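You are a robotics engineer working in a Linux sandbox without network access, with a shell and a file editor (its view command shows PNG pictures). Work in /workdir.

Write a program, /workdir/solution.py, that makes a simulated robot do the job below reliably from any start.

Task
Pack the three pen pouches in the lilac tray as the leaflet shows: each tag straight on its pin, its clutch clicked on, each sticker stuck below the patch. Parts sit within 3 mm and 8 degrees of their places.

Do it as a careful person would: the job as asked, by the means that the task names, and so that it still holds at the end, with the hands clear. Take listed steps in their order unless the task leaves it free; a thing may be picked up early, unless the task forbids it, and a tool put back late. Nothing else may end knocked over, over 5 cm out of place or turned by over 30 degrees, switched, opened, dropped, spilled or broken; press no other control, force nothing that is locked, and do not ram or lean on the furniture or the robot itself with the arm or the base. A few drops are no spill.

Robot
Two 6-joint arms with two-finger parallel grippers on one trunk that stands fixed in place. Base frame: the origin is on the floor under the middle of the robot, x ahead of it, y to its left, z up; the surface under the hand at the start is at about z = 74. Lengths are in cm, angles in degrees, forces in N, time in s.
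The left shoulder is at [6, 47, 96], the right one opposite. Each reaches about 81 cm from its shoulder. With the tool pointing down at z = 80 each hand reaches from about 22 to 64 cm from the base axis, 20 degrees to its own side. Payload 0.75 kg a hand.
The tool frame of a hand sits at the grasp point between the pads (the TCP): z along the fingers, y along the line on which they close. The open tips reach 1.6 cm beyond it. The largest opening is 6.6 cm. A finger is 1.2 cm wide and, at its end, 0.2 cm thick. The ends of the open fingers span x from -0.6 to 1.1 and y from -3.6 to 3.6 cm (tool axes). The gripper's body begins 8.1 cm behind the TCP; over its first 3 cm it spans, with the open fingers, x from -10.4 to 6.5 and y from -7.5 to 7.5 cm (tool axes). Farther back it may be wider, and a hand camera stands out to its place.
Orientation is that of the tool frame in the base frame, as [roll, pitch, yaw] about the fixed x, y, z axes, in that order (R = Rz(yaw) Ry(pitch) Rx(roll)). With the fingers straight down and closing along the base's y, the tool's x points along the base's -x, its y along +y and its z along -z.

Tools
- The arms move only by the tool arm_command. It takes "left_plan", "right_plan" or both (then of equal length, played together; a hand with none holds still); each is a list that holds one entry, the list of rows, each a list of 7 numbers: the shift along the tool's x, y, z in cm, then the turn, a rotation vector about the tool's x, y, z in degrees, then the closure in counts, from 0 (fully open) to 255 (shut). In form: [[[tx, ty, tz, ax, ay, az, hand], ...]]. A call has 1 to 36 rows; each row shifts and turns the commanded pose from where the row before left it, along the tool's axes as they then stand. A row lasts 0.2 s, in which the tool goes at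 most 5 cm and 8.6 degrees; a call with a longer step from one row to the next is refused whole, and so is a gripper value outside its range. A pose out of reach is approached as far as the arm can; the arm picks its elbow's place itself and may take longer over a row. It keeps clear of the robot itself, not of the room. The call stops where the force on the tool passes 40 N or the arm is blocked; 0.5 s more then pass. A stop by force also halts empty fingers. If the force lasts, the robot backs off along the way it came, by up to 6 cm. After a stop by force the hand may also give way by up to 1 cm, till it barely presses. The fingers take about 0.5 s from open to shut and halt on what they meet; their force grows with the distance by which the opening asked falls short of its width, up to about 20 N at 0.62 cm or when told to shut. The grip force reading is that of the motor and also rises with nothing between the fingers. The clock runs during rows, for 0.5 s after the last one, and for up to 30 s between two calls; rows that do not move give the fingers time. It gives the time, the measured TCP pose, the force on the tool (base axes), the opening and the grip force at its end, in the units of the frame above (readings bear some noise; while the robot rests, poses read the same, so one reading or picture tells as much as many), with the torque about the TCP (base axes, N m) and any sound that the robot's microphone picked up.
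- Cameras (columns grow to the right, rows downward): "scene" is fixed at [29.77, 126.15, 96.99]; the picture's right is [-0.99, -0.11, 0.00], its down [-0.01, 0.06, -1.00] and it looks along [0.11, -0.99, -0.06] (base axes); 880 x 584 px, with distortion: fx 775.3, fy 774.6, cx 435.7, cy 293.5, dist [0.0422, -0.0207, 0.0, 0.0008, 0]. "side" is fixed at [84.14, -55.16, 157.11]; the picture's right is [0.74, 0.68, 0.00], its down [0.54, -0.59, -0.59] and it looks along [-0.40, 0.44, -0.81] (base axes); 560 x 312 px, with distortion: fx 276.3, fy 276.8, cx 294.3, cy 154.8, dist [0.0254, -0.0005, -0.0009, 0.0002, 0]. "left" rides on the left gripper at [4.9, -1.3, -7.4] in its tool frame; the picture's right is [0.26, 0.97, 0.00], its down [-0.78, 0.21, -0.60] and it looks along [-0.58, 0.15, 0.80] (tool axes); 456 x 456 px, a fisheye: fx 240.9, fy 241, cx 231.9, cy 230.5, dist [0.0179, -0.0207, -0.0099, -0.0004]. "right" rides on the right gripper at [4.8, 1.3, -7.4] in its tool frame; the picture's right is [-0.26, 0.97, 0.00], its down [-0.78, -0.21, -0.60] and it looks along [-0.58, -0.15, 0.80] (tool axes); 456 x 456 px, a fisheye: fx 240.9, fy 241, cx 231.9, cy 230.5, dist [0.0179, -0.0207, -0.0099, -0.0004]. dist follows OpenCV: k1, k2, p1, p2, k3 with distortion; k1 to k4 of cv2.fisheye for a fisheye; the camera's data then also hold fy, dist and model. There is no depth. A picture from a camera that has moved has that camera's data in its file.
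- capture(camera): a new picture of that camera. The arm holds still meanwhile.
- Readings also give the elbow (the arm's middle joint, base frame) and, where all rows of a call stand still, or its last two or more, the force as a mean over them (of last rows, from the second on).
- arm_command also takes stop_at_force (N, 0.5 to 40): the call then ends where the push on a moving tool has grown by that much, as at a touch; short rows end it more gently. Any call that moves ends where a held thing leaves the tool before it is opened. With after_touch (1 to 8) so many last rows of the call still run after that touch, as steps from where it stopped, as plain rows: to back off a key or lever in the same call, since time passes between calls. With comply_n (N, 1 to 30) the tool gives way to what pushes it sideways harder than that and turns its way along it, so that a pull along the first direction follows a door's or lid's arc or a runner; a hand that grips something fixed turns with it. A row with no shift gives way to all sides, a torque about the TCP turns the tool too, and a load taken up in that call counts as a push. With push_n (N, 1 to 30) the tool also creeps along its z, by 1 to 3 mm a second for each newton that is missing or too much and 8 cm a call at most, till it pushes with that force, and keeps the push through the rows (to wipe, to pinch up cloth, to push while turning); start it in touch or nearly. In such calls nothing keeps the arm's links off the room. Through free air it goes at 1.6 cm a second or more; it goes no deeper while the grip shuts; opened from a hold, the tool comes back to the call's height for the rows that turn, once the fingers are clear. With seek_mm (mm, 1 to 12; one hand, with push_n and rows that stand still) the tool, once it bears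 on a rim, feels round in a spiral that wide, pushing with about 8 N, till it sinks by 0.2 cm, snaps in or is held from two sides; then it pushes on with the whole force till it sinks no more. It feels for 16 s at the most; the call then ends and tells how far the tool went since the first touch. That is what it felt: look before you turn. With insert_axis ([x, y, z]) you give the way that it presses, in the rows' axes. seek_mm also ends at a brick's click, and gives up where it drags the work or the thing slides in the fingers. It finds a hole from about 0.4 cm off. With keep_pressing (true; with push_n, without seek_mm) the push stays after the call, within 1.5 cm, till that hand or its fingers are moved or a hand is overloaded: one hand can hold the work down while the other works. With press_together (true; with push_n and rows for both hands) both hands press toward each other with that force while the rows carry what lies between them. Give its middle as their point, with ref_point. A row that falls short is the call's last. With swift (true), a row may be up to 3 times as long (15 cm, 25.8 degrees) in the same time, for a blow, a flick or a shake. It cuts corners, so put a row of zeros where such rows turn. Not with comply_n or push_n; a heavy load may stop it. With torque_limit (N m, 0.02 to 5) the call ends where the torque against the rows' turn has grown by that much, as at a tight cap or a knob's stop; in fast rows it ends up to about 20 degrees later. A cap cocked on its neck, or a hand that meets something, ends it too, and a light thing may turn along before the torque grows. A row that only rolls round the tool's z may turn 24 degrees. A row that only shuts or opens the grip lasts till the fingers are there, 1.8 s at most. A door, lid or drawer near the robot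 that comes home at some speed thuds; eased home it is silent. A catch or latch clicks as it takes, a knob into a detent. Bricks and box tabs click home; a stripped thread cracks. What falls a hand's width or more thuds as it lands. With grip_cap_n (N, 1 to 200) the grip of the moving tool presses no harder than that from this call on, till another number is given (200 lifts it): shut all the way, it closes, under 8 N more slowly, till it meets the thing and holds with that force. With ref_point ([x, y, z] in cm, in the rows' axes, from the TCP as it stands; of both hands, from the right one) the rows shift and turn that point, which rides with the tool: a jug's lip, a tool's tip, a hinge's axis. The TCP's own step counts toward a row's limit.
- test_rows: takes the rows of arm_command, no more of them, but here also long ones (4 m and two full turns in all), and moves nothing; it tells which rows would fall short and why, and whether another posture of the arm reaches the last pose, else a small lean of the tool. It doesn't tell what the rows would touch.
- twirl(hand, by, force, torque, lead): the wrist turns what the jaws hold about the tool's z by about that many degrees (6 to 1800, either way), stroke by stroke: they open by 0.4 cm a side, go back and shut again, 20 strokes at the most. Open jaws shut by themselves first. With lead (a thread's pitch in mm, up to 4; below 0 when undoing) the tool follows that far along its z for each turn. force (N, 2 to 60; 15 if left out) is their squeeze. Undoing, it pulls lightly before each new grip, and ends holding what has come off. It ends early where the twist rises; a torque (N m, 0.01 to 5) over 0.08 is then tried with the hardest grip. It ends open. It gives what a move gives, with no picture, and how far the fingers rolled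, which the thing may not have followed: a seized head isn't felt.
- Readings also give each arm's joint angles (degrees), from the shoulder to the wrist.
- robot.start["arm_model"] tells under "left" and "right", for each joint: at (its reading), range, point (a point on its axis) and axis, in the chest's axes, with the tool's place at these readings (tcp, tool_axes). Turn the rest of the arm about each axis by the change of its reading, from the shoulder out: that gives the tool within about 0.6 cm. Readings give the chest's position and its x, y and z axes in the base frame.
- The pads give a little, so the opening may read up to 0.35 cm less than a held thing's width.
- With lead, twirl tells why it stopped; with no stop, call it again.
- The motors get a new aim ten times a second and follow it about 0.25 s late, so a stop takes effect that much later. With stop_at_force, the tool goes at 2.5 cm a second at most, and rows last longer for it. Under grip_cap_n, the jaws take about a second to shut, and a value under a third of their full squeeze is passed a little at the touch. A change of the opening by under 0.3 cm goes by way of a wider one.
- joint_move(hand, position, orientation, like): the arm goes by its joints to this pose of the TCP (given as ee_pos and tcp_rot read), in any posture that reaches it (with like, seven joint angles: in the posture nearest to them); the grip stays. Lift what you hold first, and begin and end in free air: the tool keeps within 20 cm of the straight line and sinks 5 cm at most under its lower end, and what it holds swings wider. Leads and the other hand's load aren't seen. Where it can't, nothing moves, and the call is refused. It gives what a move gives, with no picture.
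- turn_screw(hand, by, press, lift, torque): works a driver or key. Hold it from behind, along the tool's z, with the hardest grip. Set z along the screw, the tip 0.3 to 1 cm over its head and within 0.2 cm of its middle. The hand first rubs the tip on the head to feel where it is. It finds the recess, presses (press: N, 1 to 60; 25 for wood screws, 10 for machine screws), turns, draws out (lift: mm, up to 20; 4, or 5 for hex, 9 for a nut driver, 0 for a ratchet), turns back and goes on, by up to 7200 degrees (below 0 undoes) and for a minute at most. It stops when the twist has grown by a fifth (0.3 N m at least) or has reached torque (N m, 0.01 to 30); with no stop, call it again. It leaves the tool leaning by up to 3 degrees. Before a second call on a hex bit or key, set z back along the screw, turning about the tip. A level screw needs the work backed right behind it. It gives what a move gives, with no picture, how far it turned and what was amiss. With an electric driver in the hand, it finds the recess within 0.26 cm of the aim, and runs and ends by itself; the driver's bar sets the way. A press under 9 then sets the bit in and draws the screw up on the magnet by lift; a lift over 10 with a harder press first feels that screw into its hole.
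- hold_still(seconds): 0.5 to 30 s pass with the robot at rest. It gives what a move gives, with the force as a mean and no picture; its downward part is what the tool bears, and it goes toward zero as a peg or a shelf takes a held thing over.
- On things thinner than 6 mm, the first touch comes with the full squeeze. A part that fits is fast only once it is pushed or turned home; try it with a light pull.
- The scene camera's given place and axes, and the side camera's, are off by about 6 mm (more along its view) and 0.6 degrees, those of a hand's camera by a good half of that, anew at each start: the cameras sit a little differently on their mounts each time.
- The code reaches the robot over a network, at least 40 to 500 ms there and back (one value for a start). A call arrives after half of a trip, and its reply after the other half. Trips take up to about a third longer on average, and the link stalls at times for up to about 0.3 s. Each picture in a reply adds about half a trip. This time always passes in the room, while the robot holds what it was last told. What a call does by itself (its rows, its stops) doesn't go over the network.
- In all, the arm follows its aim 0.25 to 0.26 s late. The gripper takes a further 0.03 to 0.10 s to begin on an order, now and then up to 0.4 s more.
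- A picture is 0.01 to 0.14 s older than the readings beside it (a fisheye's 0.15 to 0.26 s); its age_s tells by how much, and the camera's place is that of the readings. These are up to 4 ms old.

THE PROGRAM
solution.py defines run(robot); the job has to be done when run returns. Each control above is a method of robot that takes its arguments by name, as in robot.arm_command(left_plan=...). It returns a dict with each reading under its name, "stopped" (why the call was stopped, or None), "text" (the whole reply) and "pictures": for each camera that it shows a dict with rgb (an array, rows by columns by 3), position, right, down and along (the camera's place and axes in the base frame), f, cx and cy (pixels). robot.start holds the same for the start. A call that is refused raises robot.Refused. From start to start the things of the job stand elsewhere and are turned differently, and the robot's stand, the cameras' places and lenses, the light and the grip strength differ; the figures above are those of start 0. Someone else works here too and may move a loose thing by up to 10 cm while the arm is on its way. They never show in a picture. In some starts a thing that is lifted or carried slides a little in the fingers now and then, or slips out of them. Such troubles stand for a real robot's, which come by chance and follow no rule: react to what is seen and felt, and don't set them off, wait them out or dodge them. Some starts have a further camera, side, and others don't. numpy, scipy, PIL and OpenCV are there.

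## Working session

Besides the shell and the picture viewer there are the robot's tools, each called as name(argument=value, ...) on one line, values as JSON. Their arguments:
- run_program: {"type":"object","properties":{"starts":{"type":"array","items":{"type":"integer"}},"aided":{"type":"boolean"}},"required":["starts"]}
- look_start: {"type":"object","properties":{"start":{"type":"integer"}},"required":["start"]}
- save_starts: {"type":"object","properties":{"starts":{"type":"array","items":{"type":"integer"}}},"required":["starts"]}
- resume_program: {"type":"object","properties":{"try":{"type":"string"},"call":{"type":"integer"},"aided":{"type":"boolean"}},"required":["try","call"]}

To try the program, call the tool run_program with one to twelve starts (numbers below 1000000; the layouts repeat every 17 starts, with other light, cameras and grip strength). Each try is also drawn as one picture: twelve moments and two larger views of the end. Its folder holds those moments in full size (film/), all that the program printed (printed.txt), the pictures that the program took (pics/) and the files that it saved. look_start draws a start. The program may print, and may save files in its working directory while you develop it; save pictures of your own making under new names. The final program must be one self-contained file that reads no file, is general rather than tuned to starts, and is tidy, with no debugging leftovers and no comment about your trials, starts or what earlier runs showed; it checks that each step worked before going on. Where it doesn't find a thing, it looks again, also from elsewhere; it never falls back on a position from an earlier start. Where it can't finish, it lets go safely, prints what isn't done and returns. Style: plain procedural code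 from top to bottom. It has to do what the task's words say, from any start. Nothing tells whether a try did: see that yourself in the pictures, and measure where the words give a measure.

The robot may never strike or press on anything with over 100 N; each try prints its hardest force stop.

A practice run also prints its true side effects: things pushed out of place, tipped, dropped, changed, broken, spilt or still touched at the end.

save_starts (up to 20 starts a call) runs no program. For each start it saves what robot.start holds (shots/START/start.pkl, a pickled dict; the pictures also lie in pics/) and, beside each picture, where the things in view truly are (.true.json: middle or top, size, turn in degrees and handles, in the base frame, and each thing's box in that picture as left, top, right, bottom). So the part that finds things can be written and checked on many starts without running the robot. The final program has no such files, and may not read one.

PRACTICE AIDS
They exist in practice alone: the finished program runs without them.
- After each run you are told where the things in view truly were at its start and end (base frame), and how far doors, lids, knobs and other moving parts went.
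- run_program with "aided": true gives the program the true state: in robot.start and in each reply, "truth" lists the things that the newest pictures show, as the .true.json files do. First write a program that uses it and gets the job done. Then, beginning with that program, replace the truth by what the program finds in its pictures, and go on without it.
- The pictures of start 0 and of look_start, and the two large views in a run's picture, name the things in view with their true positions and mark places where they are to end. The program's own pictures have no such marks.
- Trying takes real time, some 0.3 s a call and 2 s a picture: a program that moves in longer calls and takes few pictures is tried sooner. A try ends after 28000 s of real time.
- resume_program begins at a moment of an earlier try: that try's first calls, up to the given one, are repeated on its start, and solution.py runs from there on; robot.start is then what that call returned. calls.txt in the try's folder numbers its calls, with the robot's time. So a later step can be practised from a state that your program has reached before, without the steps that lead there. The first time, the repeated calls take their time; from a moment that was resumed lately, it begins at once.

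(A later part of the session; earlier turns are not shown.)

run_program(starts=[17,19], aided=true)

```text
start 17: the program ran to its end; ended at 1811 s after 802 calls; force stops 0; side effects: none; picture: runs/037_start17/film.png
truly, at the start (base frame, cm): black pen pouch middle [42.1, 14.0, 77.0], turned -88.0 degrees; small hang tag middle [35.9, -31.5, 76.2], turned -87.0 degrees; domed sticker middle [35.9, -46.1, 76.3], turned -90.0 degrees; blue pen pouch middle [42.5, 5.5, 77.0], turned -91.0 degrees; small hang tag middle [42.5, -31.5, 76.2], turned -94.0 degrees; domed sticker middle [42.5, -46.1, 76.3], turned -90.0 degrees; red pen pouch middle [47.0, 30.0, 76.1], turned -83.0 degrees; small hang tag middle [49.1, -31.5, 76.2], turned -88.0 degrees; domed sticker middle [49.1, -46.1, 76.3], turned -90.0 degrees; pin clutch middle [45.8, -39.8, 75.5], turned 151.0 degrees; pin clutch middle [31.9, -47.5, 75.5], turned 128.0 degrees; pin clutch middle [59.0, -52.7, 74.6], turned -105.0 degrees; lilac packing tray middle [43.3, -12.5, 75.7], turned -90.0 degrees; green work board middle [42.5, -12.5, 75.0], turned -90.0 degrees
truly, at the end (base frame, cm): black pen pouch middle [43.9, -3.9, 77.4], turned -90.0 degrees; small hang tag middle [48.8, -12.2, 78.6], turned -88.0 degrees; domed sticker middle [38.9, -20.1, 78.6], turned -90.0 degrees; blue pen pouch middle [43.9, -12.2, 77.4], turned -90.0 degrees; small hang tag middle [48.8, -20.2, 78.6], turned -89.0 degrees; domed sticker middle [38.8, -12.1, 78.6], turned -89.0 degrees; red pen pouch middle [43.9, -20.1, 77.4], turned -90.0 degrees; small hang tag middle [48.8, -4.0, 78.6], turned -88.0 degrees; domed sticker middle [38.8, -4.0, 78.7], turned -94.0 degrees;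 pin clutch middle [45.8, -40.0, 75.5], turned 146.0 degrees; pin clutch middle [32.0, -47.5, 75.5], turned 129.0 degrees; pin clutch middle [50.2, -3.9, 79.3], turned -60.0 degrees; green work board middle [42.6, -12.5, 75.0], turned -90.0 degrees; lilac packing tray middle [43.8, -12.1, 75.7], turned -90.0 degrees
Not done: the red pouch's clutch isn't in its place.
Not done: the blue pouch's clutch isn't in its place.
Not done: the black pouch's clutch isn't in its place.
calls 802 views 117 real 1368 cpu 63 home 9

start 19: the program ran to its end; ended at 6199 s after 2761 calls; force stops 4, the hardest at 40 N; side effects: none; picture: runs/037_start19/film.png
truly, at the start (base frame, cm): black pen pouch middle [42.0, 28.5, 77.0], turned 94.0 degrees; small hang tag middle [45.9, -16.5, 76.2], turned -87.0 degrees; domed sticker middle [45.9, -31.1, 76.3], turned -90.0 degrees; blue pen pouch middle [64.9, 27.9, 76.9], turned -78.0 degrees; small hang tag middle [52.5, -16.5, 76.2], turned -94.0 degrees; domed sticker middle [52.5, -31.1, 76.3], turned -90.0 degrees; red pen pouch middle [51.1, 45.1, 76.1], turned -84.0 degrees; small hang tag middle [59.1, -16.5, 76.2], turned -88.0 degrees; domed sticker middle [59.1, -31.1, 76.3], turned -90.0 degrees; pin clutch middle [46.0, -40.8, 74.6], turned 0.0 degrees; pin clutch middle [34.7, -7.5, 74.6], turned 30.0 degrees; pin clutch middle [62.8, -22.6, 75.5], turned -77.0 degrees; lilac packing tray middle [53.3, 2.5, 75.7], turned -90.0 degrees; green work board middle [52.5, 2.5, 75.0], turned -90.0 degrees
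truly, at the end (base frame, cm): black pen pouch middle [56.0, 11.8, 77.4], turned -85.0 degrees; small hang tag middle [57.5, 12.2, 78.6], turned -95.0 degrees; domed sticker middle [48.3, 10.6, 78.6], turned -89.0 degrees; blue pen pouch middle [56.5, 3.6, 77.4], turned -85.0 degrees; small hang tag middle [52.8, 8.5, 77.9], turned -29.0 degrees; domed sticker middle [52.6, -4.5, 75.4], turned -80.0 degrees; red pen pouch middle [46.9, -47.4, 76.1], turned 1.0 degrees; small hang tag middle [46.8, -42.5, 77.3], turned 2.0 degrees; domed sticker middle [44.8, 10.1, 75.9], turned -95.0 degrees; pin clutch middle [45.8, -38.0, 74.7], turned 7.0 degrees
Not done: the blue pouch's tag isn't in its place.
Not done: the black pouch's tag isn't in its place.
Not done: the red pouch's clutch isn't in its place.
Not done: the blue pouch's clutch isn't in its place.
Not done: the black pouch's clutch isn't in its place.
Not done: the red pouch's sticker isn't in its place.
Not done: the blue pouch's sticker isn't in its place.
Not done: the black pouch's sticker isn't in its place.
calls 2761 views 363 real 5809 cpu 148 home 4
```

```bash
cd /workdir; cut -c1-170 runs/037_start17/trace.txt | head -150
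```

```text
24 cal right 8 [-0.3  0.1 -0.8  1.  -3.4 -4.   0.1 -0.3 -0.3] True
41 cal left 8 [ 0.3 -0.  -0.  -1.3  1.9  2.1 -0.1 -0.  -0.2] True
60 search black(-1,27) red(4,42) blue(-1,18) c(16,-40) c(2,-27) t(6,-19) s(6,-34) c(-11,-35) t(-1,-19) t(-8,-19) s(-1,-34) s(-7,-34)
60 MOVE pouch left 7 (3.74,42.47,0.75 y6 t0) y6p20 > (0.00,8.00,2.00 y0 t0) y-0p20
64  seen v28 True (3.67,42.48,0.64 y7 t0) T(3.7,42.5,-0.4 y7 t0)
68  home True [ 0.09 -0.03  0.09] 3c drag 3.8
73  picked (-0.16,0.00,0.02 y0 t0) 5.12
75  held v29 (0.19,-0.01,-0.27 y-0 t4) (1.99,12.26,5.28 y-0 t5) T(1.9,12.3,4.2 y0 t4)
75  tray (0.03,-0.03,-0.04 y-0 t0)
79  home True [-0.07 -0.02  0.02] 3c drag 2.8
83  lowered True [-0.11  0.04  0.05] [-4.76 10.3   2.79]
85 MOVE pouch right 0 (0.03,7.97,1.96 y-0 t0) y-0p10 > red y-0p10
89  seen v30 True (-0.20,8.12,2.03 y1 t0) T(-0.1,8.1,0.9 y0 t0)
93  home True [ 0.06 -0.12 -0.06] 3c drag 3.0
98  picked (-0.19,0.00,0.08 y0 t0) 5.1
100  held v31 (0.02,-0.02,0.00 y0 t0) (1.74,-12.08,6.78 y-0 t0) T(1.9,-12.0,5.7 y0 t1)
100  tray (-0.13,-0.05,-0.05 y0 t0)
103  home True [ 0.01 -0.08  0.19] 2c drag 3.3
108  lowered True [ 0.05 -0.13  0.07] [1.06 1.13 4.3 ]
112  tray (-0.12,-0.03,-0.05 y0 t0)
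112  CHECK v32 pouch red True (0.03,-0.13,0.05 y-0 t0) T(0.1,-8.1,0.9 y0 t0)
112 MOVE pouch right 3 (-0.76,18.03,1.61 y-1 t0) y-1p30 > blue y0p30
115  seen v33 True (-0.76,18.06,1.67 y-1 t0) T(-0.8,18.0,0.5 y-1 t0)
118  home True [-0.08  0.1   0.1 ] 2c drag 3.2
122  picked (0.03,0.00,-0.14 y0 t0) 5.11
124  held v34 (0.10,-0.01,-0.02 y0 t0) (1.73,-3.79,13.61 y0 t1) T(1.7,-3.8,12.5 y0 t1)
124  tray (-0.05,-0.04,-0.04 y0 t0)
127  home True [0.05 0.07 0.23] 2c drag 3.6
133  lowered True [0.07 0.04 0.07] [-1.05 -0.81  5.69]
137  tray (-0.03,0.01,-0.03 y0 t0)
137  CHECK v35 pouch blue True (-0.04,-0.04,0.04 y-0 t0) T(0.0,-0.1,0.9 y0 t0)
137 MOVE pouch left 2 (-1.18,26.51,1.73 y1 t0) y1p20 > black y0p20
141  seen v36 True (-1.24,26.50,1.57 y1 t0) T(-1.2,26.5,0.5 y1 t0)
144  home True [-0.08  0.01  0.05] 2c drag 3.4
149  picked (0.11,0.00,-0.02 y0 t0) 5.1
151  held v37 (0.07,0.04,-0.01 y0 t0) (2.35,12.31,5.71 y0 t0) T(2.4,12.3,4.6 y1 t0)
151  tray (-0.01,-0.04,-0.03 y0 t0)
157  home True [-0.04  0.08  0.02] 5c drag 3.2
163  lowered True [-0.07 -0.08  0.05] [ 1.31 -1.61  2.55]
167  tray (0.00,-0.04,-0.02 y-0 t0)
167  CHECK v38 pouch black True (-0.04,-0.08,-0.00 y1 t0) T(-0.1,7.9,0.9 y1 t0)
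167 MOVE tag right 1 (5.72,-19.10,-0.33 y-1 t0) y-1p15 > black y1p15
171  seen v39 True (5.70,-19.08,-0.43 y2 t0) T(5.8,-19.0,-0.3 y2 t0)
174  home True [0.06 0.   0.15] 2c drag 3.6
179  picked (-0.20,0.00,-0.03 y0 t0) 3.9
181  held v40 (-0.04,-0.02,0.07 y0 t0) (2.65,7.87,5.45 y1 t0) T(2.6,7.9,5.4 y1 t1)
181  patch (-0.04,7.90,1.99 y1 t0)
193  home True [ 0.11 -0.05  0.22] 11c drag 3.3
198  held v41 (-0.02,-0.00,0.11 y0 t0) (5.00,7.94,2.64 y1 t0) T(4.9,7.9,2.5 y1 t3)
198  lowered True [ 0.15 -0.01  0.43] [-0.02 -0.09  3.21]
202  patch (-0.05,7.90,2.00 y1 t0)
202  CHECK v42 tag black True (0.13,-0.02,-0.04 y0 t0) T(4.9,8.0,2.1 y1 t0)
202 MOVE tag right 1 (-7.51,-19.00,-0.37 y1 t0) y1p5 > blue y-0p5
205  seen v43 True (-7.53,-19.01,-0.42 y3 t0) T(-7.4,-19.0,-0.3 y3 t0)
215  home True [0.04 0.06 0.11] 9c drag 3.7
220  picked (-0.06,0.00,0.06 y0 t0) 4.04
222  held v44 (-0.03,-0.01,0.08 y0 t0) (4.89,-0.67,3.92 y-1 t1) T(4.9,-0.6,3.9 y-1 t3)
222  patch (-0.02,-0.07,1.99 y-0 t0)
229  home True [-0.01 -0.04  0.12] 6c drag 3.5
233  held v45 (-0.01,0.00,-0.00 y0 t0) (4.92,-0.07,2.55 y-0 t0) T(4.9,0.0,2.6 y0 t2)
233  lowered True [0.02 0.01 0.47] [0.95 1.37 3.36]
237  patch (-0.02,-0.08,1.97 y-0 t0)
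237  CHECK v46 tag blue True (0.00,-0.01,-0.06 y0 t0) T(4.9,-0.1,2.1 y0 t0)
237 MOVE tag right 1 (-0.91,-19.01,-0.36 y-6 t0) y-6p5 > red y-0p5
240  seen v47 True (-0.93,-19.04,-0.43 y-4 t0) T(-0.8,-19.0,-0.3 y-4 t0)
245  home True [-0.01  0.09  0.17] 4c drag 3.7
250  picked (-0.02,0.00,0.10 y0 t0) 4.07
252  held v48 (-0.02,-0.03,0.03 y0 t0) (5.67,-8.63,4.90 y0 t0) T(5.7,-8.6,4.9 y0 t1)
252  patch (-0.01,-8.19,1.96 y0 t0)
257  home True [-0.01 -0.07  0.13] 4c drag 3.4
261  held v49 (-0.01,-0.00,0.00 y0 t0) (4.93,-8.26,2.55 y-0 t0) T(5.0,-8.2,2.6 y0 t1)
261  lowered True [ 0.02 -0.09  0.49] [0.52 1.1  3.49]
265  patch (-0.00,-8.21,1.97 y0 t0)
265  CHECK v50 tag red True (0.02,-0.07,-0.07 y0 t0) T(5.0,-8.2,2.1 y0 t0)
265 MOVE clutch right 0 (15.54,-40.01,-1.80 y0 t0) y-0p20 > black y46p20
268  seen v51 True (15.36,-40.21,-1.87 y-0 t0) T(15.7,-40.2,-1.9 y-15 t0)
272  home True [-0.02 -0.02  0.09] 3c drag 3.8
277  picked (-0.06,0.00,-0.01 y0 t0) 1.37
279  held v52 (0.35,-0.03,-0.31 y0 t0) (4.92,7.36,4.43 y46 t1) T(4.8,7.3,4.6 y32 t0)
279  patch (-0.02,7.88,1.98 y1 t0)
287  home True [-0.    0.    0.23] 7c drag 3.7
296   !! None snap ['lower', 'click_on', 'slide']
296  lowered True [ 0.11  0.02 -0.02] [-2.76 -1.99  6.15]
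300  patch (-0.08,7.85,2.01 y0 t0)
303  patch (-0.05,7.88,2.02 y0 t0)
303  CHECK v54 clutch black False (-0.23,-0.27,0.82 y-0 t0) T(6.1,7.9,2.8 y31 t0)
303 MOVE clutch right 0 (5.91,7.61,3.59 y45 t0) y45p20 > black y45p20
306  seen v55 True (5.69,7.50,3.59 y0 t0) T(6.1,7.9,2.8 y31 t0)
312  home True [-0.05  0.05  0.24] 5c drag 3.6
318  picked None 3.21
318 MOVE clutch right 0 (5.69,7.50,3.59 y45 t0) y45p20 > black y45p20
323  seen v57 True (6.37,8.06,2.67 y0 t0) T(6.3,8.0,2.8 y31 t0)
329  home True [-0.04 -0.05 -0.16] 5c drag 3.2
334  picked (-0.06,0.00,0.12 y0 t0) 1.4
336  held v58 (0.07,-0.01,0.07 y0 t0) (4.37,7.66,5.43 y45 t0) T(4.3,7.6,5.5 y31 t0)
336  patch False
338  held v59 (0.02,-0.01,-0.01 y0 t0) (4.09,7.78,6.95 y45 t0) T(4.0,7.7,7.0 y31 t0)
338  patch False
340  held v60 (-0.02,0.02,0.02 y0 t0) (4.09,7.93,9.56 y45 t0) T(4.0,7.9,9.6 y31 t0)
340  patch False
348  home True [-0.03 -0.    0.07] 7c drag 3.2
363  lowered True [ 0.44  0.35 -0.01] [-4.66 -3.53 13.42]
367  patch (0.23,8.15,1.99 y-0 t0)
367  CHECK v61 clutch black False (-0.43,-0.44,0.82 y0 t0) T(6.4,8.1,2.8 y29 t0)
367 MOVE clutch right 0 (6.01,7.70,3.56 y45 t0) y45p20 > black y45p20
370  seen v62 False (6.00,7.67,3.67 y-57 t90) T(6.4,8.1,2.8 y29 t0)
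370  picked None 3.18
370 MOVE clutch left 13 (6.00,7.67,3.67 y-57 t90) y-54p30 > (-5.70,30.00,-0.74 y135 t110) y-45p10
376  seen v64 False (6.10,8.55,3.66 y67 t90) T(6.4,8.1,2.8 y29 t0)
376  picked None 3.18
376 MOVE clutch right 12 (6.10,8.55,3.66 y67 t90) y48p20 > (-15.70,5.00,-1.64 y-90 t110) y90p0
380  seen v65 False (5.90,7.72,3.67 y-56 t90) T(6.4,8.1,2.8 y29 t0)
380  picked None 3.18
380 MOVE clutch left 13 (5.90,7.72,3.67 y-56 t90) y-55p30 > (-5.70,30.00,-0.74 y135 t110) y-45p10
384  seen v66 False (5.48,8.91,3.66 y148 t90) T(6.4,8.1,2.8 y29 t0)
384  picked None 3.18
384 MOVE clutch left 7 (5.48,8.91,3.66 y-32 t90) y-34p40 > (-5.70,20.00,-0.73 y16 t20) y14p-31
389  seen v68 False (5.45,8.60,3.66 y-179 t90) T(6.4,8.1,2.8 y29 t0)
389  picked None 3.18
389 MOVE clutch right 8 (5.45,8.60,3.66 y1 t90) y2p40 > (-15.70,5.00,-1.63 y90 t20) y90p-30
395  seen v70 False (5.44,8.29,3.66 y167 t90) T(6.4,8.1,2.8 y29 t0)
395  picked None 3.18
395 MOVE clutch left 7 (5.44,8.29,3.66 y-13 t90) y-13p40 > (-5.70,20.00,-0.73 y16 t20) y14p-31
401  seen v72 True (5.39,8.25,3.66 y-3 t90) T(6.4,8.1,2.8 y29 t0)
405  home True [-0.07  0.05 -0.18] 3c drag 3.2
411  picked None 3.2
411 MOVE clutch right 8 (5.39,8.25,3.66 y177 t90) y-2p40 > (-15.70,5.00,-1.63 y90 t20) y90p-30
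417  seen v74 False (5.77,8.27,3.56 y0 t0) T(6.4,8.1,2.8 y29 t0)
417  picked None 3.18
417 MOVE clutch right 0 (5.77,8.27,3.56 y45 t0) y45p20 > black y45p20
420  seen v75 False (5.86,7.88,3.67 y121 t90) T(6.4,8.1,2.8 y29 t0)
420  picked None 3.18
420 MOVE clutch left 7 (5.86,7.88,3.67 y-59 t90) y-59p40 > (-5.70,20.00,-0.73 y16 t20) y14p-31
426  seen v77 False (6.13,8.84,3.66 y79 t90) T(6.4,8.1,2.8 y29 t0)
426  picked None 3.2
426 MOVE clutch left 7 (6.13,8.84,3.66 y-101 t90) y-91p40 > (-5.70,20.00,-0.73 y16 t20) y14p-31
429  seen v78 False (6.34,9.52,3.66 y93 t90) T(6.4,8.1,2.8 y29 t0)
429  picked None 3.2
429 MOVE clutch right 2 (2.45,-27.38,-0.90 y30 t0) y30p20 > black y90p20
433  seen v79 True (2.25,-27.32,-0.97 y-0 t0) T(2.5,-27.3,-1.0 y-119 t0)
439  home True [ 0.1  -0.05  0.01] 5c drag 4.0
443  picked (0.07,0.00,-0.05 y0 t0) 1.4
445  held v80 (0.28,-0.02,-0.22 y0 t0) (6.56,6.00,3.85 y90 t1) T(6.5,5.8,4.0 y-63 t4)
445  patch (0.23,8.16,2.04 y0 t0)
455  home True [ 0.01 -0.04  0.1 ] 9c drag 6.0
463  lowered False [0.38 0.27 1.17] [ 0.76  0.92 11.29]
466  held v81 (-0.09,0.01,0.10 y0 t0) (7.28,5.80,7.35 y89 t2) T(7.2,5.7,7.4 y-64 t1)
466  patch (0.13,8.13,2.04 y-0 t0)
471  home True [ 0.01 -0.01  0.11] 4c drag 6.9
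479  lowered False [0.42 0.3  1.26] [-3.09 -2.35 13.16]
```

```bash
cd /workdir && grep -n "MOVE sticker" runs/037_start17/trace.txt | head -1 | cut -d: -f1 | xargs -I{} tail -n +{} runs/037_start17/trace.txt | cut -c1-150; echo; cut -c1-150 runs/037_start19/trace.txt | head -70
```

```text
676 MOVE sticker right 1 (5.75,-33.79,-0.47 y-0 t0) y-0p5 > black y0p5
679  seen v105 True (5.64,-33.61,-0.25 y0 t0) T(5.8,-33.6,-0.2 y0 t0)
684  home True [0.01 0.03 0.15] 4c drag 3.4
689  picked (-0.09,0.00,-0.02 y0 t0) 3.26
691  held v106 (-0.04,-0.00,-0.06 y0 t0) (-8.36,10.08,3.69 y-0 t1) T(-8.3,10.1,3.5 y-4 t1)
691  patch (0.54,8.56,2.01 y-0 t0)
695  home True [-0.   -0.04 -0.02] 3c drag 2.5
698  held v107 (-0.00,0.00,0.01 y0 t0) (-4.61,8.48,2.49 y-0 t0) T(-4.6,8.5,2.3 y-4 t0)
701  lowered True [ 0.   -0.02 -0.01] [0.05 1.07 7.49]
709  home True [ 0.07 -0.03  0.04] 5c drag 3.4
719  patch (0.58,8.58,2.02 y-0 t0)
719  CHECK v108 sticker black True (0.00,-0.07,-0.02 y-4 t0) T(-4.5,8.5,2.2 y-4 t0)
719 MOVE sticker right 1 (-0.75,-33.76,-0.48 y0 t0) y0p5 > blue y-0p5
722  seen v109 True (-0.98,-33.61,-0.23 y0 t0) T(-0.8,-33.6,-0.2 y0 t0)
725  home True [-0.04 -0.03  0.16] 2c drag 3.4
730  picked (0.02,0.00,-0.04 y0 t0) 3.26
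732  held v110 (0.04,0.01,-0.02 y0 t0) (-8.72,1.30,3.65 y-1 t1) T(-8.6,1.3,3.5 y0 t1)
732  patch (0.39,0.40,2.00 y-0 t0)
736  home True [-0.03  0.06  0.07] 3c drag 3.9
739  held v111 (-0.01,-0.00,0.02 y0 t0) (-4.78,0.42,2.59 y-0 t0) T(-4.7,0.4,2.4 y0 t0)
743  lowered True [ 0.06  0.11 -0.03] [-2.15 -1.15  8.86]
751  home True [0.02 0.09 0.18] 5c drag 3.4
761  patch (0.51,0.33,1.98 y0 t0)
761  CHECK v112 sticker blue True (0.02,0.04,-0.02 y1 t0) T(-4.5,0.4,2.1 y1 t0)
761 MOVE sticker right 1 (-7.45,-33.71,-0.41 y-0 t0) y-0p5 > red y0p5
764  seen v113 True (-7.58,-33.57,-0.23 y0 t0) T(-7.4,-33.6,-0.2 y0 t0)
767  home True [-0.02 -0.07  0.16] 2c drag 3.8
771  picked (-0.07,0.00,-0.04 y0 t0) 3.27
773  held v114 (0.02,-0.01,-0.01 y0 t0) (-8.78,-6.96,3.67 y-1 t1) T(-8.7,-7.0,3.5 y0 t1)
773  patch (0.42,-7.71,1.95 y-0 t0)
777  home True [0.07 0.01 0.2 ] 3c drag 3.6
780  held v115 (0.01,-0.00,-0.01 y0 t0) (-4.61,-7.69,2.59 y-0 t0) T(-4.5,-7.7,2.5 y0 t0)
784  lowered True [ 0.14  0.03 -0.  ] [-1.99 -1.04 10.46]
791  home True [-0.14  0.02  0.04] 4c drag 3.4
801  patch (0.54,-7.63,1.95 y-0 t0)
801  CHECK v116 sticker red True (0.10,-0.01,0.00 y0 t0) T(-4.4,-7.6,2.1 y0 t0)

19 cal right 8 [ 0.3  0.2  0.2 -1.8 -1.6  1.2  0.1  0.  -0.3] True
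38 cal left 8 [-0.1 -0.3  0.5  1.9  0.7 -0.1  0.  -0.1 -0.1] True
61 search blue(12,25) red(-2,43) black(-11,26) t(-1,-19) t(6,-19) c(9,-25) s(6,-34) c(-7,-43) c(-19,-10) t(-7,-19) s(-1,-33)
61 MOVE pouch left 12 (-2.34,42.52,0.90 y6 t0) y6p20 > (0.00,0.00,2.00 y0 t0) y-0p20
65  seen v29 True (-2.29,42.56,0.74 y7 t0) T(-2.2,42.6,-0.4 y6 t0)
68  home True [-0.12  0.02  0.05] 2c drag 3.8
73  picked (-0.03,0.00,-0.02 y0 t0) 5.1
75  held v30 (0.00,0.01,-0.02 y0 t0) (2.32,4.73,7.17 y1 t1) T(2.4,4.8,6.0 y1 t1)
75  tray (0.00,-0.00,-0.01 y0 t0)
78  home True [-0.12 -0.04 -0.05] 2c drag 3.0
83  lowered True [-0.18  0.02  0.03] [-11.15  14.38   4.15]
85 MOVE pouch right 4 (0.00,-0.00,1.99 y0 t0) y0p40 > red y0p40
89  seen v31 True (-0.04,0.11,1.99 y1 t0) T(-0.1,0.1,0.9 y0 t1)
93  home True [ 0.11  0.08 -0.02] 3c drag 3.5
97  picked (-0.17,0.00,-0.11 y0 t0) 5.16
99  held v32 UNSEEN (2.01,-9.86,13.45 y0 t0) T(2.0,-9.9,12.1 y-1 t1)
99  tray (-0.02,-0.07,0.02 y-0 t0)
102  home True [0.08 0.04 0.13] 2c drag 3.2
108  lowered True [ 0.17  0.04 -0.  ] [-2.28 -2.21  5.55]
112  tray (-0.01,-0.04,-0.00 y-0 t0)
112  CHECK v33 pouch red True (0.22,-0.12,-0.06 y-0 t0) T(0.1,-8.2,0.9 y0 t0)
112 MOVE pouch left 1 (11.68,25.36,1.75 y12 t8) y12p23 > blue y-0p30
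116  seen v34 True (11.83,25.38,1.50 y12 t7) T(11.7,25.4,0.4 y12 t7)
120  home True [ 0.07 -0.    0.1 ] 3c drag 3.2
125  picked (-0.12,0.00,0.08 y0 t0) 5.11
127  held v35 (0.06,-0.02,0.04 y0 t0) (0.09,4.24,6.64 y0 t1) T(0.0,4.3,5.5 y-1 t2)
127  tray (0.02,-0.06,0.00 y-0 t0)
130  home True [-0.01 -0.08  0.18] 2c drag 3.0
136  lowered True [ 0.05 -0.16  0.03] [-0.82  1.45  4.32]
140  tray (0.00,-0.07,-0.00 y-0 t0)
140  CHECK v36 pouch blue True (-0.03,-0.08,0.02 y-1 t0) T(0.0,-0.1,0.9 y-1 t0)
140 MOVE pouch left 1 (-11.35,25.94,1.77 y-176 t0) y-176p10 > black y-0p10
144  seen v37 True (-11.25,26.03,1.64 y-176 t0) T(-11.3,26.0,0.5 y-176 t0)
147  home True [-0.1   0.01  0.2 ] 2c drag 3.4
152  picked (-0.22,0.00,0.15 y0 t0) 5.1
154  held v38 (0.20,-0.00,-0.05 y0 t0) (1.95,12.24,5.89 y-0 t1) T(1.9,12.3,4.7 y-1 t1)
154  tray (-0.00,-0.08,-0.02 y-0 t0)
160  home True [-0.06 -0.08  0.18] 5c drag 3.0
166  lowered True [-0.06 -0.13  0.06] [-8.99  8.26  5.9 ]
170  tray (-0.00,-0.07,0.02 y-0 t0)
170  CHECK v39 pouch black True (-0.10,-0.08,0.05 y-1 t0) T(0.0,7.9,0.9 y-1 t0)
170 MOVE tag right 9 (-7.44,-19.00,-0.32 y-2 t0) y178p20 > (-4.52,-4.15,2.10 y-90 t0) y90p20
174  seen v40 True (-7.38,-19.00,-0.33 y3 t0) T(-7.4,-19.0,-0.3 y3 t0)
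182  home True [ 0.11 -0.02 -0.08] 7c drag 3.1
186  picked (-0.08,0.00,0.13 y0 t0) 3.96
188  held v41 (-0.09,0.00,0.06 y0 t0) (-8.76,0.00,6.20 y-91 t0) T(-8.8,0.0,6.1 y-91 t1)
193  home True [ 0.01 -0.01  0.07] 4c drag 3.5
198  lowered True [-0.   -0.04  0.06] [-2.61 -1.74  5.13]
200 MOVE tag left 2 (-4.52,-4.15,2.10 y-90 t0) y-90p30 > black y-1p30
204  seen v42 True (-4.50,-4.16,2.11 y-89 t0) T(-4.5,-4.1,2.1 y-89 t0)
211  home True [0.08 0.   0.12] 6c drag 3.5
216  picked (-0.14,0.00,-0.01 y0 t0) 3.94
217   !! stopped in row 22 (left hand): the held thing left the tool; the commanded pose is now the measured one None ['travel', 'go', 'follow']
219  FORGET tag
222 search t(-1,-19) t(6,-19) t(2,8)
222 MOVE tag right 13 (-0.85,-19.00,-0.29 y-6 t0) y-6p5 > (-7.44,-19.00,-0.30 y0 t0) y-0p5
226  seen v44 True (-0.80,-19.00,-0.31 y-4 t0) T(-0.8,-19.0,-0.3 y-4 t0)
232  home True [0.08 0.06 0.15] 5c drag 3.4
237  picked (0.09,0.00,0.11 y0 t0) 3.93
239  held v45 (-0.32,-0.02,-0.01 y0 t0) (-5.79,-22.95,2.36 y-0 t0) T(-5.8,-23.0,2.3 y0 t0)
243  home True [ 0.01 -0.01  0.12] 3c drag 3.2
247  lowered True [0.05 0.03 0.11] [0.61 1.1  3.55]
249 MOVE tag right 9 (-7.44,-19.00,-0.30 y0 t0) y180p20 > (-4.52,-4.15,2.10 y-90 t0) y90p20
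252  seen v46 True (-7.42,-18.98,-0.36 y0 t0) T(-7.4,-19.0,-0.3 y0 t0)
255  home True [0.03 0.09 0.25] 2c drag 3.4
260  picked (0.09,-0.00,0.03 y0 t0) 3.97
262  held v47 (-0.21,0.02,0.24 y2 t8) (-8.40,-0.16,6.45 y-89 t8) T(-8.4,-0.1,6.4 y-89 t8)
266  home True [ 0.06 -0.01 -0.02] 3c drag 3.6
270  lowered True [ 0.08 -0.01  0.07] [1.1  1.92 3.71]
272 MOVE tag left 2 (-4.52,-4.15,2.10 y-90 t0) y-90p30 > black y-1p30
```

```bash
cd /workdir; wc -l src/*.py tools/wrap.py; nproc
```

```text
   20 src/00_head.py
   86 src/10_frames.py
  132 src/20_arm.py
  132 src/30_motion.py
   81 src/40_camera.py
   95 src/45_edges.py
   54 src/48_fingers.py
  122 src/49_room.py
  108 src/50_tray.py
  216 src/60_things.py
   43 src/70_kinds.py
  101 src/75_scene.py
  150 src/80_plan.py
  243 src/85_handle.py
   87 tools/wrap.py
 1670 total
2
```

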